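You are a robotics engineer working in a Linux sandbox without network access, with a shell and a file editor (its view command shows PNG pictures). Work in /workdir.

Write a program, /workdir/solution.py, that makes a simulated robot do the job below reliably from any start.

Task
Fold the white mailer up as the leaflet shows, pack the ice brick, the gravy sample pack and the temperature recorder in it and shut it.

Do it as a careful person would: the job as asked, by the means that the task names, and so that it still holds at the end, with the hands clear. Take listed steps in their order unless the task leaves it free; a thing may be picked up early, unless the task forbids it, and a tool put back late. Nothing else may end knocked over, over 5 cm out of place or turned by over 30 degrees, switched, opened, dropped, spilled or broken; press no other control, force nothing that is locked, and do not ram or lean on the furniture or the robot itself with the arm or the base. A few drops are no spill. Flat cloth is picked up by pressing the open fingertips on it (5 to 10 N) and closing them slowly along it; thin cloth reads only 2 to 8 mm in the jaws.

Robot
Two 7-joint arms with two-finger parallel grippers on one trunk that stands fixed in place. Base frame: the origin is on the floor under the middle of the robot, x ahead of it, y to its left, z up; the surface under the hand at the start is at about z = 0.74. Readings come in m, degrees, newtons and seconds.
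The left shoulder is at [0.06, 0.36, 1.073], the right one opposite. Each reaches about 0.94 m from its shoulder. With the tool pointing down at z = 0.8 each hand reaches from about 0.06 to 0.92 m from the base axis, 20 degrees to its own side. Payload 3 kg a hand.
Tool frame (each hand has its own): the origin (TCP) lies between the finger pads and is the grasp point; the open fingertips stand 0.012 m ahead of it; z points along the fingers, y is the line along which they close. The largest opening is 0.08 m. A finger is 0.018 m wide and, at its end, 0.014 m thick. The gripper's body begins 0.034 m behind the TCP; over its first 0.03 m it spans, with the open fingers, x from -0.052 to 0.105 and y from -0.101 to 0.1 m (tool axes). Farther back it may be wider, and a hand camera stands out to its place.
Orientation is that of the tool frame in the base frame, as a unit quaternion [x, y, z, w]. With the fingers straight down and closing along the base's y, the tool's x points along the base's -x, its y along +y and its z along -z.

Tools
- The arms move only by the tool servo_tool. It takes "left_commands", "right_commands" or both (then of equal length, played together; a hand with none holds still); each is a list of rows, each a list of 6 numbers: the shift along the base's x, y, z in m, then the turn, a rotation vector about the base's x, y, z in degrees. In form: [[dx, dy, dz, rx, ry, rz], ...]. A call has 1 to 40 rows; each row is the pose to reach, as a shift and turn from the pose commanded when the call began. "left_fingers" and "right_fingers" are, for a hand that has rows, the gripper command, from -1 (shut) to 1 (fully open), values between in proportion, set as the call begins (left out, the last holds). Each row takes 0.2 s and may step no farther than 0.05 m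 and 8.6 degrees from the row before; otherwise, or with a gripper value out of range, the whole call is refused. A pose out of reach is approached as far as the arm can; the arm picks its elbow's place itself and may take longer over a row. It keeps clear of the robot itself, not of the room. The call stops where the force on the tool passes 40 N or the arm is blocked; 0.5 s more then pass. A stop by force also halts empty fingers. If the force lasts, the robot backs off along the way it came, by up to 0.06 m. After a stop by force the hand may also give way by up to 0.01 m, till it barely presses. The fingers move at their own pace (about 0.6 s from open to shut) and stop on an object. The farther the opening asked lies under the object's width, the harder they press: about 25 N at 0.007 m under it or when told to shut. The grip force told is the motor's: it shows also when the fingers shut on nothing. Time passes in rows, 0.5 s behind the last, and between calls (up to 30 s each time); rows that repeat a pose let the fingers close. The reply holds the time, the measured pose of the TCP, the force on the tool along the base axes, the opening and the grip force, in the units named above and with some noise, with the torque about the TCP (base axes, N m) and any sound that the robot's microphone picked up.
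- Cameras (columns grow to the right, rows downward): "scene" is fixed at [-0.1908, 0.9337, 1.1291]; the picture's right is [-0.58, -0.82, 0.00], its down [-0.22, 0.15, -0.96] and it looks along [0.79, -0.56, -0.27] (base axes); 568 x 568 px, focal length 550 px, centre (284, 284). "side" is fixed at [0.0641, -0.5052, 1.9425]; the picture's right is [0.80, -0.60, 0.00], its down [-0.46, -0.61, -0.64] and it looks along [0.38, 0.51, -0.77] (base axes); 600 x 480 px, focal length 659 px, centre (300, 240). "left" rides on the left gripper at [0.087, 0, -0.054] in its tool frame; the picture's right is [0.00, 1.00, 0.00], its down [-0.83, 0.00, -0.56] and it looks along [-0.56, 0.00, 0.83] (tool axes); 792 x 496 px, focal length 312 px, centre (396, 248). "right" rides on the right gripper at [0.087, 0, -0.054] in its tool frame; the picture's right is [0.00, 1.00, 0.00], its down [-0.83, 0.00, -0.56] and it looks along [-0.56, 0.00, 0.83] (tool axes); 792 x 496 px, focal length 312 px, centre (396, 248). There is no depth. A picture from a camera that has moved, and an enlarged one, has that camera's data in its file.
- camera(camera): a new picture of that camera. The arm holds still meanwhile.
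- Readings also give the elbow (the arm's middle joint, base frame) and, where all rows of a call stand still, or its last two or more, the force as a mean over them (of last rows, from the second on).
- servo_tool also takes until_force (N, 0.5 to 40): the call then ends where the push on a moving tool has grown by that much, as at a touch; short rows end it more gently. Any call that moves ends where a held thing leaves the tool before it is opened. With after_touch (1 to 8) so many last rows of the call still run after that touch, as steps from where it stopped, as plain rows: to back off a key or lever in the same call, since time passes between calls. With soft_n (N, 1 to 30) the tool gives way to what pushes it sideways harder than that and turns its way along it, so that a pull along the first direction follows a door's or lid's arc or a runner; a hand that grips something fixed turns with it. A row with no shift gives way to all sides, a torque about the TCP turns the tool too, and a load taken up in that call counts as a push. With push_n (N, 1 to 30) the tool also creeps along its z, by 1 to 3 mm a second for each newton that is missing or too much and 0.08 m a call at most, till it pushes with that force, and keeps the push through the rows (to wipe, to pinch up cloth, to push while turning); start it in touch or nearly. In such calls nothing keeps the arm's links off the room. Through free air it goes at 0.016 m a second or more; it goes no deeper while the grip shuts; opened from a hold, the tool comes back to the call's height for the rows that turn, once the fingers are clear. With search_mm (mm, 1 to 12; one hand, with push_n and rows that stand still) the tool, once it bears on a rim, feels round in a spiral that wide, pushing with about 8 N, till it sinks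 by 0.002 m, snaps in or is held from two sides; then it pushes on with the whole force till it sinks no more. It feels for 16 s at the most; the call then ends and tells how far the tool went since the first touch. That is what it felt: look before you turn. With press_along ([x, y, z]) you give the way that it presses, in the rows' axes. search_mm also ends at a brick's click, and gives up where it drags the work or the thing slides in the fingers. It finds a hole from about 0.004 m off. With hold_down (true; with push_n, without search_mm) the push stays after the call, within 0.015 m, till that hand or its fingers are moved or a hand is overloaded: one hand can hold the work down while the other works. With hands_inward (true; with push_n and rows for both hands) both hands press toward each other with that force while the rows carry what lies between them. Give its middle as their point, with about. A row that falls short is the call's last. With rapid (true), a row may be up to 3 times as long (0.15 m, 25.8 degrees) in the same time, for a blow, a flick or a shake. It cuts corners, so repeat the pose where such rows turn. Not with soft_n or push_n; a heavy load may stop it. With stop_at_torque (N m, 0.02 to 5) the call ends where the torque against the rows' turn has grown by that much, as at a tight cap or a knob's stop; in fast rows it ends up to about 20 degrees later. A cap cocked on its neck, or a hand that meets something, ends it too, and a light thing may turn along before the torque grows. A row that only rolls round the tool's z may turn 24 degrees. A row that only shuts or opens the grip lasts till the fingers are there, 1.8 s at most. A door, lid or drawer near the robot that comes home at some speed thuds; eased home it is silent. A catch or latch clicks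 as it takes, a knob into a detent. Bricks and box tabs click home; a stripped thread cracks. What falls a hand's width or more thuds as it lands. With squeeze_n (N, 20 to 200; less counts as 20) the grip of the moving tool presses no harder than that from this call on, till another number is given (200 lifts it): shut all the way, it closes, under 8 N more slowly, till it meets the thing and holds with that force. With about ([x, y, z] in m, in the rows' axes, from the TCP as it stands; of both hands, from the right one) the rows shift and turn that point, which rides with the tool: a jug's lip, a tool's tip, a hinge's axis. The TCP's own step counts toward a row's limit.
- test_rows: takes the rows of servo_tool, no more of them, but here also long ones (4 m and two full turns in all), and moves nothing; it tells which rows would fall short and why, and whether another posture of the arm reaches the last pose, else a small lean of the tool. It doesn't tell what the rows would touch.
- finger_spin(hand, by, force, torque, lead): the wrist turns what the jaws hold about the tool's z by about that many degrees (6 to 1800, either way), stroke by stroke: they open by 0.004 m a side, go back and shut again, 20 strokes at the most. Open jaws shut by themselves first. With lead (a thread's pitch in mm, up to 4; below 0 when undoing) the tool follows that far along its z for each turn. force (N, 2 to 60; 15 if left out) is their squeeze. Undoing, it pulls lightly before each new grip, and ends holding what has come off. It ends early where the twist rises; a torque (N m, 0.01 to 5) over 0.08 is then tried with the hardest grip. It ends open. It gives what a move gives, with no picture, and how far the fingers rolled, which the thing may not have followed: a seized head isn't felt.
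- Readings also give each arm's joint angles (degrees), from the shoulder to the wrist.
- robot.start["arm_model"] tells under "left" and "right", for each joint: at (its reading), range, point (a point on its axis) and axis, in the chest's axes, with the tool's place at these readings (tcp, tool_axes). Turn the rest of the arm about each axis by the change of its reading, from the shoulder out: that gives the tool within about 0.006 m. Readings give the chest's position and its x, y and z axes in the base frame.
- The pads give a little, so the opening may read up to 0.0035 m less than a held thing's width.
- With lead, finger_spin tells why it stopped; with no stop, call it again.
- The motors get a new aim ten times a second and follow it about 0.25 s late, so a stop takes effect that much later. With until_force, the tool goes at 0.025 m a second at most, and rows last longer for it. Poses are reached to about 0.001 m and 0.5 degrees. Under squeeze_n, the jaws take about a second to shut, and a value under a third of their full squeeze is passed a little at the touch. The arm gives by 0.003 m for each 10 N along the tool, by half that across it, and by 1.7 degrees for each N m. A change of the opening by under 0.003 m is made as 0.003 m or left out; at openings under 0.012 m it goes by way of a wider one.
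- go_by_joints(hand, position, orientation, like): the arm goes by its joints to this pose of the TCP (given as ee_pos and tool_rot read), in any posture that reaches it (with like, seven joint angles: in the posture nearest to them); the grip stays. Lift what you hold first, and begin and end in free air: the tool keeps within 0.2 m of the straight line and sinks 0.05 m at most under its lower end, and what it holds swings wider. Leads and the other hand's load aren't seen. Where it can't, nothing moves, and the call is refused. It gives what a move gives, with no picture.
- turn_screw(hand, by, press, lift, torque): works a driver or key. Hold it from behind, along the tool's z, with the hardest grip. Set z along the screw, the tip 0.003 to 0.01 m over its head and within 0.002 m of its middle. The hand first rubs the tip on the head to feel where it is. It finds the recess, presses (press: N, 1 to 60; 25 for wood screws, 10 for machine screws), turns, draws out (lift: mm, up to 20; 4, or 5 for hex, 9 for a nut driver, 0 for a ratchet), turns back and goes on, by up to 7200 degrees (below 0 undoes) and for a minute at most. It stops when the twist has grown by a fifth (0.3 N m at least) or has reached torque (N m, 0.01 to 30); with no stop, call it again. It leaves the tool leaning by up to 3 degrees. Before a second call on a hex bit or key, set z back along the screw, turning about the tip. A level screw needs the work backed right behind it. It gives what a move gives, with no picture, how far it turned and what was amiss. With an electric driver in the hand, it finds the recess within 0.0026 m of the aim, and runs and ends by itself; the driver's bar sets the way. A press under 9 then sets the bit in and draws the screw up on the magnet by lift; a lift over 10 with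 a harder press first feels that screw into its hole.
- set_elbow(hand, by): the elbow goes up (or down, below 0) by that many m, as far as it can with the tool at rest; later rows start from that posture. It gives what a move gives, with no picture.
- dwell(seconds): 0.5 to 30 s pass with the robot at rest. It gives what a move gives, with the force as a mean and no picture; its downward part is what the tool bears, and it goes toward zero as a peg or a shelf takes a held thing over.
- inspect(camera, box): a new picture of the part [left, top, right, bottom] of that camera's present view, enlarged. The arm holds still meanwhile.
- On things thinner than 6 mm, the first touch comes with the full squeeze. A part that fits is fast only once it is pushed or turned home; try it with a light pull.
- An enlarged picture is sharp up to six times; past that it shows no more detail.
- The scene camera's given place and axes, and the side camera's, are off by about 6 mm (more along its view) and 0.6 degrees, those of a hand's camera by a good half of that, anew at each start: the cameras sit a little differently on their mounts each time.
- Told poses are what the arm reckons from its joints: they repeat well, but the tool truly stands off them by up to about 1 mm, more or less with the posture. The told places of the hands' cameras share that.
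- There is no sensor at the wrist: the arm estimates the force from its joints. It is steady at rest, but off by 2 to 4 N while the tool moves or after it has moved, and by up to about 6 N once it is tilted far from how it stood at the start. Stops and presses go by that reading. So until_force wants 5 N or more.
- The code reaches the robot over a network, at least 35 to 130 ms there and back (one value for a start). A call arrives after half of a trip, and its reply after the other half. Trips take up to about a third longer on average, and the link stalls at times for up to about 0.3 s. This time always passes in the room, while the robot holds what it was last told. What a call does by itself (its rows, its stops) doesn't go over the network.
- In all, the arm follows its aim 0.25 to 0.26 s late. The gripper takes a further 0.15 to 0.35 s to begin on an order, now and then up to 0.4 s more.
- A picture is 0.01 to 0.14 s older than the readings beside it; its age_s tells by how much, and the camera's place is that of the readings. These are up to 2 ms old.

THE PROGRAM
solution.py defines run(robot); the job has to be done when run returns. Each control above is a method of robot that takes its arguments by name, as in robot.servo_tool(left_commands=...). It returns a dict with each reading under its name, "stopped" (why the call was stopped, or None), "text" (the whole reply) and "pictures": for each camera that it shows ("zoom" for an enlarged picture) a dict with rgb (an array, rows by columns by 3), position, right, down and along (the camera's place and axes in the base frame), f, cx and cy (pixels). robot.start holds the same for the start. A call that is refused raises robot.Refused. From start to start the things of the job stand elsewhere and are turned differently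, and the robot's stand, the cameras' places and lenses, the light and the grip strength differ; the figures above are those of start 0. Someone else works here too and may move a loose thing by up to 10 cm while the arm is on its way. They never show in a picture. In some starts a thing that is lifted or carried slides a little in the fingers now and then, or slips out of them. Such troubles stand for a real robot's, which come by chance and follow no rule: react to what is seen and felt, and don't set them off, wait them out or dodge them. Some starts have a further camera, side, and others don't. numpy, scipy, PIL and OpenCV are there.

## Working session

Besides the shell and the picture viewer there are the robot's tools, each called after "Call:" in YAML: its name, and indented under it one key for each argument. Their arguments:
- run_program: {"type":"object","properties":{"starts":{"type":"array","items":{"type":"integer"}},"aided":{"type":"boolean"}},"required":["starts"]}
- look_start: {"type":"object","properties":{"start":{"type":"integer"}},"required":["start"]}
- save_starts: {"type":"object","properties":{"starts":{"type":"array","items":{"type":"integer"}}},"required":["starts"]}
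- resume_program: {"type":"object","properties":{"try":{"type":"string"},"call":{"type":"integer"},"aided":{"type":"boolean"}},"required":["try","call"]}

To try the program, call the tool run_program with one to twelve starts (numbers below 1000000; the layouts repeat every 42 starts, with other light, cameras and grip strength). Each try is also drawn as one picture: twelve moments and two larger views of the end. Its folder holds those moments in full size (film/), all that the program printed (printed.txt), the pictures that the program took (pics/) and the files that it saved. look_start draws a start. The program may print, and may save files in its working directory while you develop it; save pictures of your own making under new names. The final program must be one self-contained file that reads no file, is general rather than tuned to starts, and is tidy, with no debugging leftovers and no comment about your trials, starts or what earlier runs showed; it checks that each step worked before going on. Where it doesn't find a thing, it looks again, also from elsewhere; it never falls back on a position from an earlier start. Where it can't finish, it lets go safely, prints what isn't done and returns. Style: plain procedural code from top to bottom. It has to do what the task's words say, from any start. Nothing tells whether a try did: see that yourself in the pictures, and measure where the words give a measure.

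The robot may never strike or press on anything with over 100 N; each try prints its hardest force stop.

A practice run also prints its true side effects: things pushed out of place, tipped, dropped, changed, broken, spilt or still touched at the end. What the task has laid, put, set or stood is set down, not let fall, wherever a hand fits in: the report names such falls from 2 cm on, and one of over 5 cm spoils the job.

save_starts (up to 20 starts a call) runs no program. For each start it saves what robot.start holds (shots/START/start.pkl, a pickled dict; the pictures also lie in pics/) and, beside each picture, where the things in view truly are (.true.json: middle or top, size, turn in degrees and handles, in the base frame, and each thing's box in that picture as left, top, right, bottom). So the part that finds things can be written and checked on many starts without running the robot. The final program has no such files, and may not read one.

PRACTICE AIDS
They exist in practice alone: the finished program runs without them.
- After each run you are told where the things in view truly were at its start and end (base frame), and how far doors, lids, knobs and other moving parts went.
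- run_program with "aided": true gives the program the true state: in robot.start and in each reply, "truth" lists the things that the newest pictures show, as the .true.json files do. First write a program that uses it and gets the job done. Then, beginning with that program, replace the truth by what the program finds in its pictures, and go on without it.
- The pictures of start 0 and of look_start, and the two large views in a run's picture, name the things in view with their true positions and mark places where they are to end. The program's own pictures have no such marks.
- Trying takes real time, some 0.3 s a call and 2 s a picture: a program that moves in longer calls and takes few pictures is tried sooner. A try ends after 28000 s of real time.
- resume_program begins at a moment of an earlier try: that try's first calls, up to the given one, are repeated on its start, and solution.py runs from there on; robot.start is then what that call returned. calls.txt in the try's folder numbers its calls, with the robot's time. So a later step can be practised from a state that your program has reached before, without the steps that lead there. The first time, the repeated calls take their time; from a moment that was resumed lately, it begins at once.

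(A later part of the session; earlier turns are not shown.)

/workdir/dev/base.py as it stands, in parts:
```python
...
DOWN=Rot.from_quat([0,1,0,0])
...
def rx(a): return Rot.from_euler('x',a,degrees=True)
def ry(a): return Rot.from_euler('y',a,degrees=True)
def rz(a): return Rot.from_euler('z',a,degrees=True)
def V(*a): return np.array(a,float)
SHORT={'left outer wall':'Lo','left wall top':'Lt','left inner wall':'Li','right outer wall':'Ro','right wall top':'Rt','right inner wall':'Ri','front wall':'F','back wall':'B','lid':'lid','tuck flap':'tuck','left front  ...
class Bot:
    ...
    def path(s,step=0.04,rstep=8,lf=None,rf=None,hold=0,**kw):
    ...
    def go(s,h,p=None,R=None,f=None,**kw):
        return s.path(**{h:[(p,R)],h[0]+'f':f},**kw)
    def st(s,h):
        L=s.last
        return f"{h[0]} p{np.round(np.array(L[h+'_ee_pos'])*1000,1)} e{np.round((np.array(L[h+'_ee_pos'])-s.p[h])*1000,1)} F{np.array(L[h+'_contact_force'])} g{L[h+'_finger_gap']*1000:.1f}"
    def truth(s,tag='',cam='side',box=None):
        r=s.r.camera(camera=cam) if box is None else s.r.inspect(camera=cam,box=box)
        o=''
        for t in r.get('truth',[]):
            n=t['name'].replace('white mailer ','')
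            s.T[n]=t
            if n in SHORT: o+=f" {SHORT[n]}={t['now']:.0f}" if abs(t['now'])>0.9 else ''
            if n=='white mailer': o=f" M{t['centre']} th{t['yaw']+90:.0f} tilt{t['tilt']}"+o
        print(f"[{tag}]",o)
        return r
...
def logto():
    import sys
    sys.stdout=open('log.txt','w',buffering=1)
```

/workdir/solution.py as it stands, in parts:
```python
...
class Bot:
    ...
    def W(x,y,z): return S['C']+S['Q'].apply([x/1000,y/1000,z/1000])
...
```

Call:
run_program:
  starts: [13]
  aided: true

```text
start 13: the program ran to its end; ended at 159 s after 96 calls; force stops 2, the hardest at 40 N; side effects: none; picture: runs/017_start13/film.png
truly, at the start (base frame, m): white mailer middle [0.509, 0.205, 0.741], turned -91.0 degrees; ice brick middle [0.441, -0.219, 0.748], turned 154.0 degrees; white mailer inside top [0.513, 0.205, 0.743], turned -91.0 degrees; gravy sample pack middle [0.604, -0.243, 0.748], turned 106.0 degrees; temperature recorder middle [0.697, -0.028, 0.748], turned -155.0 degrees; white mailer left back ear middle [0.604, 0.324, 0.741], turned to 0.0 degrees (shut 90.0, open 0.0); white mailer left outer wall middle [0.512, 0.338, 0.741], turned to -0.0 degrees (shut 90.0, open 0.0); white mailer left wall top middle [0.512, 0.376, 0.741], turned to 0.0 degrees (shut 90.0, open 0.0); white mailer left lid wing middle [0.697, 0.314, 0.741], turned to 0.0 degrees (shut 90.0, open 0.0); white mailer left inner wall middle [0.513, 0.413, 0.741], turned to 0.0 degrees (shut 90.0, open 0.0); white mailer back wall middle [0.603, 0.203, 0.741], turned to -0.0 degrees (shut 90.0, open 0.0); white mailer lid middle [0.695, 0.201, 0.741], turned to -0.0 degrees (shut 90.0, open 0.0); white mailer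 right inner wall middle [0.505, -0.003, 0.741], turned to 0.0 degrees (shut 90.0, open 0.0); white mailer left front ear middle [0.419, 0.328, 0.741], turned to -0.0 degrees (shut 90.0, open 0.0); white mailer right wall top middle [0.506, 0.034, 0.741], turned to 0.0 degrees (shut 90.0, open 0.0); white mailer front wall middle [0.416, 0.207, 0.741], turned to 0.0 degrees (shut 90.0, open 0.0)
truly, at the end (base frame, m): white mailer middle [0.512, 0.204, 0.741], turned -91.0 degrees; ice brick middle [0.441, -0.219, 0.748], turned 154.0 degrees; white mailer inside top [0.516, 0.204, 0.743], turned -91.0 degrees; gravy sample pack middle [0.604, -0.243, 0.748], turned 106.0 degrees; temperature recorder middle [0.697, -0.028, 0.748], turned -155.0 degrees; white mailer front wall middle [0.419, 0.206, 0.742], turned to 0.2 degrees (shut 90.0, open 0.0); white mailer left front ear middle [0.422, 0.327, 0.742], turned to 0.0 degrees (shut 90.0, open 0.0); white mailer left outer wall middle [0.514, 0.337, 0.742], turned to 0.0 degrees (shut 90.0, open 0.0); white mailer right front ear middle [0.418, 0.085, 0.742], turned to 0.0 degrees (shut 90.0, open 0.0); white mailer left wall top middle [0.515, 0.375, 0.742], turned to -0.0 degrees (shut 90.0, open 0.0); white mailer right inner wall middle [0.508, -0.004, 0.742], turned to -0.0 degrees (shut 90.0, open 0.0); white mailer right wall top middle [0.509, 0.034, 0.742], turned to 0.0 degrees (shut 90.0, open 0.0); white mailer left inner wall middle [0.516, 0.412, 0.742], turned to -0.0 degrees (shut 90.0, open 0.0); white mailer back wall middle [0.606, 0.203, 0.741], turned to -0.0 degrees (shut 90.0, open 0.0); white mailer right outer wall middle [0.51, 0.071, 0.742], turned to 0.0 degrees (shut 90.0, open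 0.0); white mailer left back ear middle [0.606, 0.324, 0.742], turned to 0.0 degrees (shut 90.0, open 0.0)
truly, parts that move: white mailer left back ear turns from 90 (shut) to 0 (open) degrees: 0 at the start, 0 to 0 on the way, 0 at the end; white mailer left outer wall turns from 90 (shut) to 0 (open) degrees: -0 at the start, -0 to -0 on the way, 0 at the end; white mailer left wall top turns from 90 (shut) to 0 (open) degrees: 0 at the start, 0 to 0 on the way, -0 at the end; white mailer left lid wing turns from 90 (shut) to 0 (open) degrees: 0 at the start, 0 to 0 on the way, 0 at the end; white mailer left inner wall turns from 90 (shut) to 0 (open) degrees: 0 at the start, 0 to 0 on the way, -0 at the end; white mailer back wall turns from 90 (shut) to 0 (open) degrees: -0 at the start, -0 to 0.1 on the way, -0 at the end; white mailer lid turns from 90 (shut) to 0 (open) degrees: -0 at the start, -0.1 to -0 on the way, 0 at the end; white mailer right inner wall turns from 90 (shut) to 0 (open) degrees: 0 at the start, 0 to 0 on the way, -0 at the end
```

```bash
cd /workdir; cat $(ls -d runs/* | tail -1)/log.txt
```

```text
[start]  M[0.509, 0.205, 0.741] th-1 tilt0
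truth in servo reply: ['white mailer', 'ice brick', 'white mailer inside']
l p[509.  204.9 754.8] e[ 0.  -0.1  2.8] F[-2.3  1.2  9.6] g80.0
  stopped: stopped in row 2 (left hand): the force on the tool passed its limit at 40 N (the readings are from after the stop); the commanded pose is now the measured one
l p[510.  202.9 755.1] e[0. 0. 0.] F[0.3 0.3 0.8] g80.0
[drag -y 40]  M[0.51, 0.204, 0.742] th-1 tilt0
l p[510.1 203.4 755.1] e[0.1 0.5 0. ] F[ 0.2 -0.6  0.6] g80.0
[turn 20]  M[0.508, 0.204, 0.742] th-1 tilt0
l p[509.9 202.8 755.3] e[-0.1 -0.1  0.2] F[ 1.  -0.1  1.2] g80.0
[turn back]  M[0.508, 0.204, 0.742] th-1 tilt0
l p[529.6 202.5 755.3] e[-0.4 -0.4  0.2] F[-0.4 -0.8  1.1] g80.0
[drag +x 20]  M[0.509, 0.204, 0.741] th-1 tilt0
r p[524.3 223.9 756.4] e[-0.   0.2  2.9] F[-1.3 -1.4  6.6] g80.0 l p[367.4 246.9 752.5] e[-0.3  0.4  0. ] F[0.3 1.4 1.4] g0.0
l p[368.6 246.1 752.8] e[-0.1 -0.4  0.3] F[-0.8  1.3  1.2] g0.0
l p[369.5 246.3 752.7] e[-0.2 -0.1  0.2] F[-1.   1.4  1. ] g0.0
  stopped: stopped in row 1 (left hand): the force on the tool passed its limit at 40 N (the readings are from after the stop); the commanded pose is now the measured one
l p[369.7 246.8 752.2] e[0. 0. 0.] F[-0.6  1.1  0.5] g10.0
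l p[370.8 246.8 752. ] e[ 0.1  0.  -0.2] F[-0.9  1.1  0.3] g0.0
l p[372.  246.3 752.1] e[ 0.3 -0.5 -0.1] F[-1.4  1.3  0.2] g0.0
l p[373.2 246.7 752.1] e[ 0.5 -0.  -0.1] F[-1.7  1.1  0.1] g0.0
l p[373.8 246.9 752.1] e[ 0.1  0.2 -0.1] F[-1.9  1.   0. ] g0.0
[contact]  M[0.51, 0.204, 0.741] th-1 tilt0
l p[376.5 246.1 764.4] e[ 0.8 -0.6  0.2] F[ 0.   1.2 -1.3] g0.0
[lift 10]  M[0.511, 0.204, 0.741] th-1 tilt0
  text: ['left hand out of reach, approached as far as the arm can: row 3 (row 3: the arm would meet the other arm; short by 0.003 m and 0.0 degrees)']
l p[376.6 246.8 767.2] e[-3.3  0.2 -8.6] F[ 0.1  0.7 -1.3] g0.0
[lift 20]  M[0.511, 0.204, 0.741] th-1 tilt0
  text: ['left hand out of reach, approached as far as the arm can: row 2 (row 2: the arm would meet the other arm; short by 0.003 m and 0.0 degrees)']
  FAR ['left'] [(array([0.3767, 0.2466, 0.7672]), array([0.3859, 0.2465, 0.7867]), [16.3, 15.1, 0.5, 164.2, -11.4, 0.7, 27.1])]
l p[376.7 246.6 767.2] e[0. 0. 0.] F[ 0.1  0.7 -1.3] g0.0
[lift 30]  M[0.511, 0.204, 0.741] th-1 tilt0
  text: ['left hand out of reach, approached as far as the arm can: row 1 (row 1: the arm would meet the other arm; short by 0.022 m and 0.0 degrees)']
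  FAR ['left'] [(array([0.3767, 0.2466, 0.7672]), array([0.3984, 0.2463, 0.801 ]), [16.3, 15.1, 0.5, 164.2, -11.4, 0.7, 27.1])]
l p[376.7 246.6 767.2] e[0. 0. 0.] F[ 0.1  0.7 -1.3] g0.0
[lift 45]  M[0.511, 0.204, 0.741] th-1 tilt0
  text: ['left hand out of reach, approached as far as the arm can: row 1 (row 1: the arm would meet the other arm; short by 0.02 m and 0.0 degrees)']
  FAR ['left'] [(array([0.3767, 0.2466, 0.7672]), array([0.4142, 0.246 , 0.812 ]), [16.3, 15.1, 0.5, 164.2, -11.4, 0.7, 27.1])]
l p[376.7 246.6 767.2] e[0. 0. 0.] F[ 0.2  0.7 -1.2] g0.0
[lift 60]  M[0.511, 0.204, 0.741] th-1 tilt0
[released]  M[0.511, 0.204, 0.741] th-1 tilt0
[clear]  M[0.511, 0.204, 0.741] th-1 tilt0
l p[437.3 245.4 797.6] e[-0.5  0.1  0.1] F[-0.6  0.9 -1. ] g0.0 [0.02, -0.13, -0.05]
[held 75]  M[0.511, 0.204, 0.741] th-1 tilt0
[rest]  M[0.511, 0.204, 0.741] th-1 tilt0
l p[452.7 245.4 799.2] e[-0.1  0.4 -0.3] F[-1.3  0.5 -0.2] g0.0 [-0.02, -0.19, -0.12]
[held 90]  M[0.511, 0.204, 0.741] th-1 tilt0
[rest]  M[0.511, 0.204, 0.741] th-1 tilt0
l p[462.7 245.4 798.8] e[-0.2  0.6  0.2] F[-2.1 -0.9  0.9] g0.0 [0.12, -0.23, -0.08]
[held 100]  M[0.511, 0.204, 0.741] th-1 tilt0
[rest]  M[0.511, 0.204, 0.741] th-1 tilt0
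l p[472.6 245.1 795.6] e[-0.   0.4 -0.4] F[0.4 0.7 0.9] g0.0 [-0.04, 0.03, 0.02]
[held 110]  M[0.511, 0.204, 0.741] th-1 tilt0
[rest]  M[0.511, 0.204, 0.741] th-1 tilt0
l p[481.6 245.1 791.7] e[-0.2  0.6 -0. ] F[-0.7 -1.5 -0.1] g0.0 [0.18, -0.01, -0.12]
[held 120]  M[0.511, 0.204, 0.741] th-1 tilt0
[rest]  M[0.511, 0.204, 0.741] th-1 tilt0
l p[494.5 244.  783.7] e[ 0.7 -0.3  1.2] F[-4.3 -1.7  5.1] g0.0 [-0.12, -0.64, -0.3]
[held 135]  M[0.512, 0.204, 0.741] th-1 tilt0
[rest]  M[0.512, 0.204, 0.741] th-1 tilt0
l p[453.9 245.5 798.9] e[ 0.1  0.5 -0.6] F[-1.4 -0.9 -0.2] g0.0 [0.04, -0.12, -0.12]
[held 90]  M[0.512, 0.204, 0.741] th-1 tilt0
[rest]  M[0.512, 0.204, 0.741] th-1 tilt0
l p[434.2 245.8 795.5] e[ 0.2  0.4 -0.5] F[-1.6 -0.2  0.2] g0.0 [0.16, -0.16, -0.09]
[held 70]  M[0.512, 0.204, 0.741] th-1 tilt0
[rest]  M[0.512, 0.204, 0.741] th-1 tilt0
[later]  M[0.512, 0.204, 0.741] th-1 tilt0
```

```bash
cd /workdir
python3 - <<'EOF'
s=open('dev/base.py').read()
s=s.replace('''    def truth(s,tag='',cam='side',box=None):
        r=s.r.camera(camera=cam) if box is None else s.r.inspect(camera=cam,box=box)
''','''    def W(s,x,y,z): return s.C+s.Q.apply([x/1000,y/1000,z/1000])
    def truth(s,tag='',cam=None,box=None):
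        r=s.last if cam is None else s.r.camera(camera=cam) if box is None else s.r.inspect(camera=cam,box=box)
''').replace('''            if n=='white mailer': o=''','''            if n=='white mailer': s.C=V(t['centre'][0],t['centre'][1],0.74); s.Q=rz(t['yaw']+90)
            if n=='white mailer': o=''').replace("""f" {SHORT[n]}={t['now']:.0f}\"""","""f" {SHORT[n]}={t['now']:.1f}\"""")
open('dev/base.py','w').write(s)
EOF
cat dev/base.py > solution.py; cat >> solution.py <<'EOF'
def run(robot):
    logto()
    b=Bot(robot); W=b.W
    b.truth('start','scene',[200,240,460,440])
    b.path(left=[(W(0,0,30),b.Q*DOWN)],lf=1)
    def press(d):
        p=b.p['left'].copy(); p[2]=0.757; b.go('left',p,step=0.005); p[2]=0.755-d; b.go('left',p,step=0.001); print('press',d,b.st('left'))
    for d,stp in ((0.001,0.001),(0.001,0.003),(0.002,0.002),(0.002,0.005),(0.003,0.002),(0.001,0.01)):
        press(d)
        s=1 if b.p['left'][1]<0.195 else -1
        b.go('left',b.p['left']+V(0,0.02*s,0),step=stp); print(stp,b.st('left')); b.truth('drag')
    for d,stp in ((0.001,1),(0.002,1),(0.002,3),(0.003,2)):
        press(d)
        b.go('left',None,rz(20)*b.R['left'],rstep=stp); print(stp,b.st('left')); b.truth('turn')
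    b.truth('end','scene',[200,240,460,440])
EOF
```

```text
(no output)
```

Call:
run_program:
  starts: [13]
  aided: true

```text
start 13: the program ran to its end; ended at 51 s after 33 calls; force stops 0; side effects: sample box is still touched; picture: runs/018_start13/film.png
truly, at the start (base frame, m): white mailer middle [0.509, 0.205, 0.741], turned -91.0 degrees; ice brick middle [0.441, -0.219, 0.748], turned 154.0 degrees; white mailer inside top [0.513, 0.205, 0.743], turned -91.0 degrees; gravy sample pack middle [0.604, -0.243, 0.748], turned 106.0 degrees; temperature recorder middle [0.697, -0.028, 0.748], turned -155.0 degrees; white mailer left back ear middle [0.604, 0.324, 0.741], turned to 0.0 degrees (shut 90.0, open 0.0); white mailer left outer wall middle [0.512, 0.338, 0.741], turned to -0.0 degrees (shut 90.0, open 0.0); white mailer left wall top middle [0.512, 0.376, 0.741], turned to 0.0 degrees (shut 90.0, open 0.0); white mailer left lid wing middle [0.697, 0.314, 0.741], turned to 0.0 degrees (shut 90.0, open 0.0); white mailer left inner wall middle [0.513, 0.413, 0.741], turned to 0.0 degrees (shut 90.0, open 0.0); white mailer back wall middle [0.603, 0.203, 0.741], turned to -0.0 degrees (shut 90.0, open 0.0); white mailer lid middle [0.695, 0.201, 0.741], turned to -0.0 degrees (shut 90.0, open 0.0); white mailer right inner wall middle [0.505, -0.003, 0.741], turned to 0.0 degrees (shut 90.0, open 0.0); white mailer left front ear middle [0.419, 0.328, 0.741], turned to -0.0 degrees (shut 90.0, open 0.0); white mailer right wall top middle [0.506, 0.034, 0.741], turned to 0.0 degrees (shut 90.0, open 0.0); white mailer front wall middle [0.416, 0.207, 0.741], turned to 0.0 degrees (shut 90.0, open 0.0)
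truly, at the end (base frame, m): white mailer middle [0.515, 0.195, 0.741], turned -86.0 degrees; ice brick middle [0.441, -0.219, 0.748], turned 154.0 degrees; white mailer inside top [0.519, 0.195, 0.743], turned -86.0 degrees; gravy sample pack middle [0.604, -0.243, 0.748], turned 106.0 degrees; temperature recorder middle [0.697, -0.028, 0.748], turned -155.0 degrees; white mailer front wall middle [0.422, 0.189, 0.742], turned to 0.1 degrees (shut 90.0, open 0.0); white mailer back wall middle [0.608, 0.201, 0.741], turned to -0.0 degrees (shut 90.0, open 0.0); white mailer left outer wall middle [0.507, 0.328, 0.742], turned to 0.0 degrees (shut 90.0, open 0.0); white mailer left front ear middle [0.415, 0.31, 0.742], turned to 0.0 degrees (shut 90.0, open 0.0); white mailer right outer wall middle [0.523, 0.062, 0.742], turned to 0.0 degrees (shut 90.0, open 0.0); white mailer left back ear middle [0.599, 0.322, 0.742], turned to 0.0 degrees (shut 90.0, open 0.0); white mailer right front ear middle [0.431, 0.068, 0.742], turned to 0.0 degrees (shut 90.0, open 0.0); white mailer left wall top middle [0.504, 0.365, 0.742], turned to -0.0 degrees (shut 90.0, open 0.0); white mailer right back ear middle [0.615, 0.08, 0.742], turned to 0.0 degrees (shut 90.0, open 0.0); white mailer right wall top middle [0.526, 0.024, 0.742], turned to -0.0 degrees (shut 90.0, open 0.0); white mailer lid middle [0.7, 0.206, 0.741], turned to 0.0 degrees (shut 90.0, open 0.0)
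truly, parts that move: white mailer left back ear turns from 90 (shut) to 0 (open) degrees: 0 at the start, 0 to 0 on the way, 0 at the end; white mailer left outer wall turns from 90 (shut) to 0 (open) degrees: -0 at the start, -0 to -0 on the way, 0 at the end; white mailer left wall top turns from 90 (shut) to 0 (open) degrees: 0 at the start, 0 to 0 on the way, -0 at the end; white mailer left lid wing turns from 90 (shut) to 0 (open) degrees: 0 at the start, 0 to 0 on the way, 0 at the end; white mailer left inner wall turns from 90 (shut) to 0 (open) degrees: 0 at the start, 0 to 0 on the way, 0 at the end; white mailer back wall turns from 90 (shut) to 0 (open) degrees: -0 at the start, -0 to -0 on the way, -0 at the end; white mailer lid turns from 90 (shut) to 0 (open) degrees: -0 at the start, -0 to -0 on the way, 0 at the end; white mailer right inner wall turns from 90 (shut) to 0 (open) degrees: 0 at the start, 0 to 0 on the way, 0 at the end
```

```bash
cd /workdir; cat $(ls -d runs/* | tail -1)/log.txt
```

```text
[start]  M[0.509, 0.205, 0.741] th-1 tilt0
press 0.001 l p[509.5 205.  754.9] e[0.5 0.  0.9] F[ 0.7 -0.3  2.7] g80.0
0.001 l p[509.5 185.4 754.9] e[0.5 0.4 0.9] F[0.7 2.  3.9] g80.0
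[drag]  M[0.51, 0.2, 0.741] th-1 tilt0
press 0.001 l p[509.8 184.5 754.9] e[ 0.8 -0.5  0.9] F[1.2 0.5 2.3] g80.0
0.003 l p[509.  204.4 755. ] e[ 0.  -0.6  1. ] F[ 0.6 -1.7  2.9] g79.9
[drag]  M[0.511, 0.205, 0.741] th-1 tilt0
press 0.002 l p[509.7 205.2 754.8] e[0.7 0.2 1.8] F[-0.3 -0.1  4.3] g80.0
0.002 l p[509.1 184.7 754.8] e[ 0.1 -0.3  1.8] F[-0.4  2.8  6.5] g80.0
[drag]  M[0.511, 0.197, 0.741] th-1 tilt0
press 0.002 l p[509.2 185.  755. ] e[0.2 0.  2. ] F[-1.1  0.5  3.7] g80.0
0.005 l p[508.9 204.5 755. ] e[-0.1 -0.5  2. ] F[-1.  -2.1  7.7] g80.0
[drag]  M[0.512, 0.204, 0.741] th-1 tilt0
press 0.003 l p[509.3 204.4 754.8] e[ 0.3 -0.6  2.8] F[-2.7  0.7  8.5] g80.0
0.002 l p[509.4 185.9 754.9] e[0.4 0.9 2.9] F[-3.   4.8 10.8] g80.0
[drag]  M[0.513, 0.196, 0.741] th-1 tilt0
press 0.001 l p[509.6 184.9 754.9] e[ 0.6 -0.1  0.9] F[-1.6  0.6  3.7] g80.0
0.01 l p[508.6 204.2 755. ] e[-0.4 -0.8  1. ] F[-1.2 -0.4  2.9] g80.0
[drag]  M[0.513, 0.198, 0.741] th-1 tilt0
press 0.001 l p[509.2 204.8 755.1] e[ 0.2 -0.2  1.1] F[-0.9  0.6  3. ] g80.0
1 l p[509.7 205.  755.1] e[0.7 0.  1.1] F[-0.6  0.3  3.6] g80.0
[turn]  M[0.513, 0.198, 0.741] th0 tilt0
press 0.002 l p[509.1 205.  754.9] e[0.1 0.  1.9] F[-1.8  0.5  6.5] g80.0
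1 l p[509.2 204.  755. ] e[ 0.2 -1.   2. ] F[0.4 1.5 7. ] g79.9
[turn]  M[0.513, 0.196, 0.741] th1 tilt0
press 0.002 l p[508.8 204.8 754.9] e[-0.2 -0.2  1.9] F[0.1 0.5 4.9] g79.9
3 l p[509.4 205.1 755.1] e[0.4 0.1 2.1] F[0.8 2.4 8.4] g80.0
[turn]  M[0.514, 0.196, 0.741] th2 tilt0
press 0.003 l p[509.5 205.1 754.8] e[0.5 0.1 2.8] F[-3.1  1.5  9. ] g80.0
2 l p[509.7 204.7 754.9] e[ 0.7 -0.3  2.9] F[-0.2  2.1 10.2] g80.0
[turn]  M[0.515, 0.195, 0.741] th4 tilt0
[end]  M[0.515, 0.195, 0.741] th4 tilt0
```

```bash
cd /workdir
cat dev/base.py > solution.py; cat >> solution.py <<'EOF'
def run(robot):
    logto()
    b=Bot(robot); W=b.W
    box=[200,240,460,440]
    b.truth('start','scene',box)
    Q=b.Q
    RH=Q*ry(10)*rz(-180)*DOWN
    b.path(left=[(W(15,20,120),Q*rz(-90)*DOWN),(W(15,20,100),RH),(W(15,10,22),RH)],lf=1)
    b.go('left',W(15,10,12.5),step=0.002)
    RW=Q*DOWN
    b.path(right=[(W(-140,-150,150),RW),(W(-142,-25,80),RW),(W(-142,-25,20),RW)],rf=-1)
    b.go('right',W(-141,-25,13.3),step=0.002); print(b.st('right'),b.st('left'))
    b.go('right',W(-134,-25,13.3),step=0.001); print(b.st('right'),b.st('left'))
    b.truth('contact')
    p0=b.p['right'].copy()
    def arc(a):
        t=np.radians(a); return Q.apply(V(0.069*(1-np.cos(t))+min(a,30)*0.0001,0,0.069*np.sin(t)))
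    prev=0
    for a in (10,20,30,40,50):
        b.path(right=[(p0+arc(x),None) for x in np.linspace(prev,a,6)]); print(b.st('right')); prev=a
        b.truth(f'lift {a}')
    b.go('right',b.p['right']+V(-0.03,0,0.0),step=0.01); b.truth('released','scene',box)
    b.path(right=[(b.p['right']+V(0,0,0.1),None),(W(-50,-300,200),None)],left=[(b.p['left']+V(0,0,0.1),None),(None,Q*rz(-90)*DOWN)])
    b.truth('clear','scene',box)
    def pinch(a,r=58):
        t=np.radians(a); return (W(-58.9-r*np.cos(t),40,1.5+r*np.sin(t)),b.Q*ry(a-90)*rz(-90)*DOWN)
    for tgt in (75,90,100,110,120,135,90,70):
        a0=max(b.T['front wall']['now'],55)
        b.path(left=[pinch(a0,110),pinch(a0)],lf=0.3)
        b.path(left=[pinch(a0)],lf=-1,hold=3,squeeze_n=20)
        b.truth('gripped')
        b.path(left=[pinch(x) for x in np.linspace(a0,tgt,6)],hold=1); print(b.st('left'),b.last['left_wrist_torque'])
        b.truth(f'held {tgt}')
        b.path(left=[pinch(tgt)],lf=0.3,hold=3); b.path(left=[pinch(tgt,110)])
        b.truth(f'rest')
    b.last=robot.dwell(seconds=30); b.truth('later','scene',box)
EOF
```

```text
(no output)
```

Call:
run_program:
  starts: [13]
  aided: true

```text
start 13: the program ran to its end; ended at 148 s after 57 calls; force stops 0; side effects: none; picture: runs/019_start13/film.png
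truly, at the start (base frame, m): white mailer middle [0.509, 0.205, 0.741], turned -91.0 degrees; ice brick middle [0.441, -0.219, 0.748], turned 154.0 degrees; white mailer inside top [0.513, 0.205, 0.743], turned -91.0 degrees; gravy sample pack middle [0.604, -0.243, 0.748], turned 106.0 degrees; temperature recorder middle [0.697, -0.028, 0.748], turned -155.0 degrees; white mailer left back ear middle [0.604, 0.324, 0.741], turned to 0.0 degrees (shut 90.0, open 0.0); white mailer left outer wall middle [0.512, 0.338, 0.741], turned to -0.0 degrees (shut 90.0, open 0.0); white mailer left wall top middle [0.512, 0.376, 0.741], turned to 0.0 degrees (shut 90.0, open 0.0); white mailer left lid wing middle [0.697, 0.314, 0.741], turned to 0.0 degrees (shut 90.0, open 0.0); white mailer left inner wall middle [0.513, 0.413, 0.741], turned to 0.0 degrees (shut 90.0, open 0.0); white mailer back wall middle [0.603, 0.203, 0.741], turned to -0.0 degrees (shut 90.0, open 0.0); white mailer lid middle [0.695, 0.201, 0.741], turned to -0.0 degrees (shut 90.0, open 0.0); white mailer right inner wall middle [0.505, -0.003, 0.741], turned to 0.0 degrees (shut 90.0, open 0.0); white mailer left front ear middle [0.419, 0.328, 0.741], turned to -0.0 degrees (shut 90.0, open 0.0); white mailer right wall top middle [0.506, 0.034, 0.741], turned to 0.0 degrees (shut 90.0, open 0.0); white mailer front wall middle [0.416, 0.207, 0.741], turned to 0.0 degrees (shut 90.0, open 0.0)
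truly, at the end (base frame, m): white mailer middle [0.511, 0.204, 0.741], turned -91.0 degrees; ice brick middle [0.441, -0.219, 0.748], turned 154.0 degrees; white mailer inside top [0.515, 0.204, 0.743], turned -91.0 degrees; gravy sample pack middle [0.604, -0.243, 0.748], turned 106.0 degrees; temperature recorder middle [0.697, -0.028, 0.748], turned -155.0 degrees; white mailer front wall middle [0.418, 0.205, 0.742], turned to 0.0 degrees (shut 90.0, open 0.0); white mailer left front ear middle [0.421, 0.327, 0.742], turned to -0.0 degrees (shut 90.0, open 0.0); white mailer left outer wall middle [0.514, 0.337, 0.742], turned to 0.0 degrees (shut 90.0, open 0.0); white mailer right front ear middle [0.417, 0.084, 0.742], turned to -0.0 degrees (shut 90.0, open 0.0); white mailer left wall top middle [0.514, 0.374, 0.742], turned to -0.0 degrees (shut 90.0, open 0.0); white mailer back wall middle [0.605, 0.202, 0.741], turned to -0.0 degrees (shut 90.0, open 0.0); white mailer left inner wall middle [0.515, 0.412, 0.742], turned to -0.0 degrees (shut 90.0, open 0.0); white mailer right outer wall middle [0.509, 0.071, 0.741], turned to 0.0 degrees (shut 90.0, open 0.0); white mailer right inner wall middle [0.507, -0.004, 0.742], turned to -0.0 degrees (shut 90.0, open 0.0); white mailer left back ear middle [0.606, 0.323, 0.742], turned to 0.0 degrees (shut 90.0, open 0.0); white mailer right wall top middle [0.508, 0.033, 0.742], turned to 0.0 degrees (shut 90.0, open 0.0)
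truly, parts that move: white mailer left back ear turns from 90 (shut) to 0 (open) degrees: 0 at the start, 0 to 0 on the way, 0 at the end; white mailer left outer wall turns from 90 (shut) to 0 (open) degrees: -0 at the start, -0 to -0 on the way, 0 at the end; white mailer left wall top turns from 90 (shut) to 0 (open) degrees: 0 at the start, 0 to 0 on the way, -0 at the end; white mailer left lid wing turns from 90 (shut) to 0 (open) degrees: 0 at the start, 0 to 0 on the way, -0 at the end; white mailer left inner wall turns from 90 (shut) to 0 (open) degrees: 0 at the start, 0 to 0 on the way, -0 at the end; white mailer back wall turns from 90 (shut) to 0 (open) degrees: -0 at the start, -0 to -0 on the way, -0 at the end; white mailer lid turns from 90 (shut) to 0 (open) degrees: -0 at the start, -0 to 0.1 on the way, 0 at the end; white mailer right inner wall turns from 90 (shut) to 0 (open) degrees: 0 at the start, 0 to 0 on the way, -0 at the end
```

```bash
cd /workdir; cat $(ls -d runs/* | tail -1)/log.txt
```

```text
[start]  M[0.509, 0.205, 0.741] th-1 tilt0
  text: ['right hand out of reach, approached as far as the arm can: row 12 (row 12: the arm would meet the other arm; short by 0.033 m and 0.0 degrees)']
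  FAR ['right'] [(array([0.3656, 0.1227, 0.8533]), array([0.3666, 0.1825, 0.76  ]), [34.9, 25.0, 22.4, 122.4, -16.2, 35.4, 69.7])]
  text: ['right hand out of reach, approached as far as the arm can: row 3 (row 3: the arm would meet the other arm; short by 0.004 m and 0.0 degrees)']
  FAR ['right'] [(array([0.3663, 0.1232, 0.8514]), array([0.3669, 0.1632, 0.7855]), [35.0, 25.3, 22.3, 122.2, -16.4, 35.2, 69.8])]
r p[366.3 123.2 851.4] e[0. 0. 0.] F[0.2 1.6 0.6] g0.0 l p[525.2 214.  756.1] e[ 1.  -0.7  3.6] F[ 0.2 -0.2  8.9] g80.0
  text: ['right hand out of reach, approached as far as the arm can: row 4 (row 4: the arm would meet the other arm; short by 0.004 m and 0.0 degrees)']
  FAR ['right'] [(array([0.3664, 0.1232, 0.8515]), array([0.3692, 0.1438, 0.8173]), [35.0, 25.3, 22.3, 122.2, -16.4, 35.2, 69.8])]
r p[366.4 123.2 851.5] e[0. 0. 0.] F[0.1 1.6 0.6] g0.0 l p[525.2 214.  756.1] e[ 1.  -0.7  3.6] F[ 0.3 -0.1  8.9] g80.0
[contact]  M[0.509, 0.205, 0.741] th-1 tilt0
  text: ['right hand out of reach, approached as far as the arm can: row 3 (row 3: the arm would meet the other arm; short by 0.005 m and 0.0 degrees)']
  FAR ['right'] [(array([0.3664, 0.1232, 0.8515]), array([0.3684, 0.1232, 0.8635]), [35.0, 25.3, 22.3, 122.2, -16.4, 35.2, 69.8])]
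r p[366.4 123.2 851.5] e[0. 0. 0.] F[0.1 1.6 0.7] g0.0
[lift 10]  M[0.509, 0.205, 0.741] th-1 tilt0
  text: ['right hand out of reach, approached as far as the arm can: row 1 (row 1: the arm would meet the other arm; short by 0.012 m and 0.0 degrees)']
  FAR ['right'] [(array([0.3664, 0.1232, 0.8515]), array([0.3726, 0.1231, 0.8751]), [35.0, 25.3, 22.3, 122.2, -16.4, 35.2, 69.8])]
r p[366.4 123.2 851.5] e[0. 0. 0.] F[0.2 1.6 0.6] g0.0
[lift 20]  M[0.509, 0.205, 0.741] th-1 tilt0
  text: ['right hand out of reach, approached as far as the arm can: row 1 (row 1: the arm would meet the other arm; short by 0.024 m and 0.0 degrees)']
  FAR ['right'] [(array([0.3664, 0.1232, 0.8515]), array([0.3786, 0.123 , 0.886 ]), [35.0, 25.3, 22.3, 122.2, -16.4, 35.2, 69.8])]
r p[366.4 123.2 851.5] e[0. 0. 0.] F[0.  1.7 0.7] g0.0
[lift 30]  M[0.509, 0.205, 0.741] th-1 tilt0
  text: ['right hand out of reach, approached as far as the arm can: row 1 (row 1: the arm would meet the other arm; short by 0.037 m and 0.0 degrees)']
  FAR ['right'] [(array([0.3663, 0.1232, 0.8515]), array([0.3855, 0.1229, 0.8959]), [35.0, 25.3, 22.3, 122.2, -16.4, 35.2, 69.8])]
r p[366.3 123.2 851.5] e[0. 0. 0.] F[0.1 1.6 0.7] g0.0
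[lift 40]  M[0.509, 0.205, 0.741] th-1 tilt0
  text: ['right hand out of reach, approached as far as the arm can: row 1 (row 1: the arm would meet the other arm; short by 0.024 m and 0.0 degrees)']
  FAR ['right'] [(array([0.3664, 0.1232, 0.8515]), array([0.394 , 0.1227, 0.9044]), [35.0, 25.3, 22.3, 122.2, -16.4, 35.2, 69.8])]
r p[366.4 123.2 851.5] e[0. 0. 0.] F[0.1 1.6 0.5] g0.0
[lift 50]  M[0.509, 0.205, 0.741] th-1 tilt0
[released]  M[0.509, 0.205, 0.741] th-1 tilt0
[clear]  M[0.509, 0.205, 0.741] th-1 tilt0
[gripped]  M[0.509, 0.205, 0.741] th-1 tilt0
l p[435.9 246.5 797.7] e[0.1 0.2 0.2] F[-1.2  0.3  1.8] g0.0 [0.04, -0.06, 0.0]
[held 75]  M[0.509, 0.205, 0.741] th-1 tilt0
[rest]  M[0.509, 0.205, 0.741] th-1 tilt0
[gripped]  M[0.509, 0.205, 0.741] th-1 tilt0
l p[450.4 245.5 799.7] e[-0.4 -0.5  0.2] F[-0.2 -0.1 -0.7] g0.0 [-0.15, -0.06, -0.07]
[held 90]  M[0.509, 0.205, 0.741] th-1 tilt0
[rest]  M[0.509, 0.205, 0.741] th-1 tilt0
[gripped]  M[0.509, 0.205, 0.741] th-1 tilt0
l p[460.7 246.  798.7] e[-0.2  0.2  0.1] F[-2.6 -0.8  0. ] g0.0 [0.06, -0.27, -0.06]
[held 100]  M[0.509, 0.205, 0.741] th-1 tilt0
[rest]  M[0.509, 0.205, 0.741] th-1 tilt0
[gripped]  M[0.509, 0.205, 0.741] th-1 tilt0
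l p[470.6 245.  796.5] e[-0.  -0.7  0.5] F[-2.8  0.2 -0.6] g0.0 [-0.06, -0.19, -0.03]
[held 110]  M[0.509, 0.205, 0.741] th-1 tilt0
[rest]  M[0.509, 0.205, 0.741] th-1 tilt0
[gripped]  M[0.509, 0.205, 0.741] th-1 tilt0
l p[479.2 245.2 791.9] e[-0.6 -0.3  0.2] F[ 0.4 -0.9 -0.3] g0.2 [-0.03, 0.02, -0.11]
[held 120]  M[0.509, 0.205, 0.741] th-1 tilt0
[rest]  M[0.509, 0.205, 0.741] th-1 tilt0
[gripped]  M[0.509, 0.205, 0.741] th-1 tilt0
l p[491.8 245.  783.9] e[-0.  -0.3  1.4] F[-2.3  0.4  3.8] g0.0 [0.02, -0.41, -0.23]
[held 135]  M[0.51, 0.204, 0.741] th-1 tilt0
[rest]  M[0.511, 0.204, 0.741] th-1 tilt0
[gripped]  M[0.511, 0.204, 0.741] th-1 tilt0
l p[452.7 244.1 799.5] e[-0.1 -0.9  0. ] F[ 0.6 -0.9  0.5] g0.0 [0.06, 0.06, -0.13]
[held 90]  M[0.511, 0.204, 0.741] th-1 tilt0
[rest]  M[0.511, 0.204, 0.741] th-1 tilt0
[gripped]  M[0.511, 0.204, 0.741] th-1 tilt0
l p[433.1 244.6 796. ] e[ 0.1 -0.8 -0. ] F[-0.9 -0.3  2.5] g0.0 [0.09, 0.0, -0.03]
[held 70]  M[0.511, 0.204, 0.741] th-1 tilt0
[rest]  M[0.511, 0.204, 0.741] th-1 tilt0
[later]  M[0.511, 0.204, 0.741] th-1 tilt0
```

```bash
cd /workdir
cat dev/base.py > solution.py; cat >> solution.py <<'EOF'
def run(robot):
    logto()
    b=Bot(robot); W=b.W
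    box=[290,240,440,350]
    b.truth('start','scene',box); print(list(b.T))
    Q=b.Q
    RH=Q*rz(-90)*DOWN; RW=Q*rz(90)*DOWN
    b.path(left=[(W(-93,50,100),RH),(W(-93,50,22),RH)],right=[(W(-88,-166,100),RW),(W(-88,-166,20),RW)],lf=-1,rf=-1)
    b.path(left=[(W(-93,50,12),RH)],right=[(W(-88,-165,13.3),RW)],step=0.002); print(b.st('right'),b.st('left'))
    b.go('right',W(-88,-157,13.3),step=0.001); print(b.st('right'),b.st('left'))
    b.truth('contact')
    p0=b.p['right'].copy()
    def arc(a):
        t=np.radians(a); return Q.apply(V(0,0.055*(1-np.cos(t))+min(a,30)*0.00007,0.055*np.sin(t)))
    prev=0
    for a in (10,20,30,40,50,60,70):
        b.path(right=[(p0+arc(x),None) for x in np.linspace(prev,a,6)]); print(b.st('right')); prev=a
        b.truth(f'lift {a}')
    b.go('right',b.p['right']+V(0,-0.04,0.0),step=0.01); b.truth('released','scene',box)
    b.path(right=[(b.p['right']+V(0,0,0.06),None),(None,Q*DOWN)],left=[(b.p['left']+V(0,0,0.1),None),(W(0,200,200),None)])
    b.truth('clear','scene',box)
    def pinch(a,r=46):
        t=np.radians(a); return (W(-90,-95-r*np.cos(t),1.5+r*np.sin(t)),b.Q*rx(90-a)*DOWN)
    for tgt in (75,90,100,110,120,130,90,70,102):
        a0=max(b.T['right front ear']['now'],60)
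        b.path(right=[pinch(a0,90),pinch(a0)],rf=0.0)
        b.path(right=[pinch(a0)],rf=-1,hold=5,squeeze_n=20)
        b.truth('gripped')
        b.path(right=[pinch(x) for x in np.linspace(a0,tgt,6)],hold=1); print(b.st('right'),b.last['right_wrist_torque'])
        b.truth(f'held {tgt}')
        b.path(right=[pinch(tgt)],rf=0.0,hold=3); b.path(right=[pinch(tgt,90)])
        b.truth(f'rest')
    b.last=robot.dwell(seconds=30); b.truth('later','scene',box)
EOF
```

```text
(no output)
```

Call:
run_program:
  starts: [13]
  aided: true

```text
start 13: the program ran to its end; ended at 143 s after 62 calls; force stops 0; side effects: none; picture: runs/020_start13/film.png
truly, at the start (base frame, m): white mailer middle [0.509, 0.205, 0.741], turned -91.0 degrees; ice brick middle [0.441, -0.219, 0.748], turned 154.0 degrees; white mailer inside top [0.513, 0.205, 0.743], turned -91.0 degrees; gravy sample pack middle [0.604, -0.243, 0.748], turned 106.0 degrees; temperature recorder middle [0.697, -0.028, 0.748], turned -155.0 degrees; white mailer left back ear middle [0.604, 0.324, 0.741], turned to 0.0 degrees (shut 90.0, open 0.0); white mailer left outer wall middle [0.512, 0.338, 0.741], turned to -0.0 degrees (shut 90.0, open 0.0); white mailer left wall top middle [0.512, 0.376, 0.741], turned to 0.0 degrees (shut 90.0, open 0.0); white mailer left lid wing middle [0.697, 0.314, 0.741], turned to 0.0 degrees (shut 90.0, open 0.0); white mailer left inner wall middle [0.513, 0.413, 0.741], turned to 0.0 degrees (shut 90.0, open 0.0); white mailer back wall middle [0.603, 0.203, 0.741], turned to -0.0 degrees (shut 90.0, open 0.0); white mailer lid middle [0.695, 0.201, 0.741], turned to -0.0 degrees (shut 90.0, open 0.0); white mailer right inner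 wall middle [0.505, -0.003, 0.741], turned to 0.0 degrees (shut 90.0, open 0.0); white mailer left front ear middle [0.419, 0.328, 0.741], turned to -0.0 degrees (shut 90.0, open 0.0); white mailer right wall top middle [0.506, 0.034, 0.741], turned to 0.0 degrees (shut 90.0, open 0.0); white mailer front wall middle [0.416, 0.207, 0.741], turned to 0.0 degrees (shut 90.0, open 0.0)
truly, at the end (base frame, m): white mailer middle [0.634, 0.383, 0.742], turned -132.0 degrees; ice brick middle [0.441, -0.219, 0.748], turned 154.0 degrees; white mailer inside top [0.637, 0.381, 0.743], turned -132.0 degrees; gravy sample pack middle [0.604, -0.243, 0.748], turned 106.0 degrees; temperature recorder middle [0.697, -0.028, 0.748], turned -155.0 degrees; white mailer right front ear middle [0.486, 0.356, 0.753], turned to 25.2 degrees (shut 90.0, open 0.0); white mailer right outer wall middle [0.545, 0.284, 0.742], turned to 0.0 degrees (shut 90.0, open 0.0); white mailer right wall top middle [0.52, 0.256, 0.742], turned to 0.0 degrees (shut 90.0, open 0.0); white mailer front wall middle [0.564, 0.445, 0.742], turned to 0.0 degrees (shut 90.0, open 0.0); white mailer right inner wall middle [0.495, 0.228, 0.742], turned to 0.0 degrees (shut 90.0, open 0.0); white mailer right back ear middle [0.622, 0.232, 0.742], turned to 0.0 degrees (shut 90.0, open 0.0); white mailer back wall middle [0.704, 0.321, 0.742], turned to -0.0 degrees (shut 90.0, open 0.0); white mailer left front ear middle [0.645, 0.535, 0.742], turned to 0.0 degrees (shut 90.0, open 0.0); white mailer left outer wall middle [0.722, 0.483, 0.742], turned to -0.0 degrees (shut 90.0, open 0.0); white mailer right lid wing middle [0.697, 0.176, 0.742], turned to 0.0 degrees (shut 90.0, open 0.0); white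 mailer left back ear middle [0.783, 0.413, 0.742], turned to 0.0 degrees (shut 90.0, open 0.0)
truly, parts that move: white mailer left back ear turns from 90 (shut) to 0 (open) degrees: 0 at the start, 0 to 0 on the way, 0 at the end; white mailer left outer wall turns from 90 (shut) to 0 (open) degrees: -0 at the start, -0 to -0 on the way, -0 at the end; white mailer left wall top turns from 90 (shut) to 0 (open) degrees: 0 at the start, 0 to 0 on the way, 0 at the end; white mailer left lid wing turns from 90 (shut) to 0 (open) degrees: 0 at the start, 0 to 0 on the way, 0 at the end; white mailer left inner wall turns from 90 (shut) to 0 (open) degrees: 0 at the start, 0 to 0 on the way, 0 at the end; white mailer back wall turns from 90 (shut) to 0 (open) degrees: -0 at the start, -0 to -0 on the way, -0 at the end; white mailer lid turns from 90 (shut) to 0 (open) degrees: -0 at the start, -0 to -0 on the way, -0 at the end; white mailer right inner wall turns from 90 (shut) to 0 (open) degrees: 0 at the start, 0 to 0 on the way, 0 at the end
```

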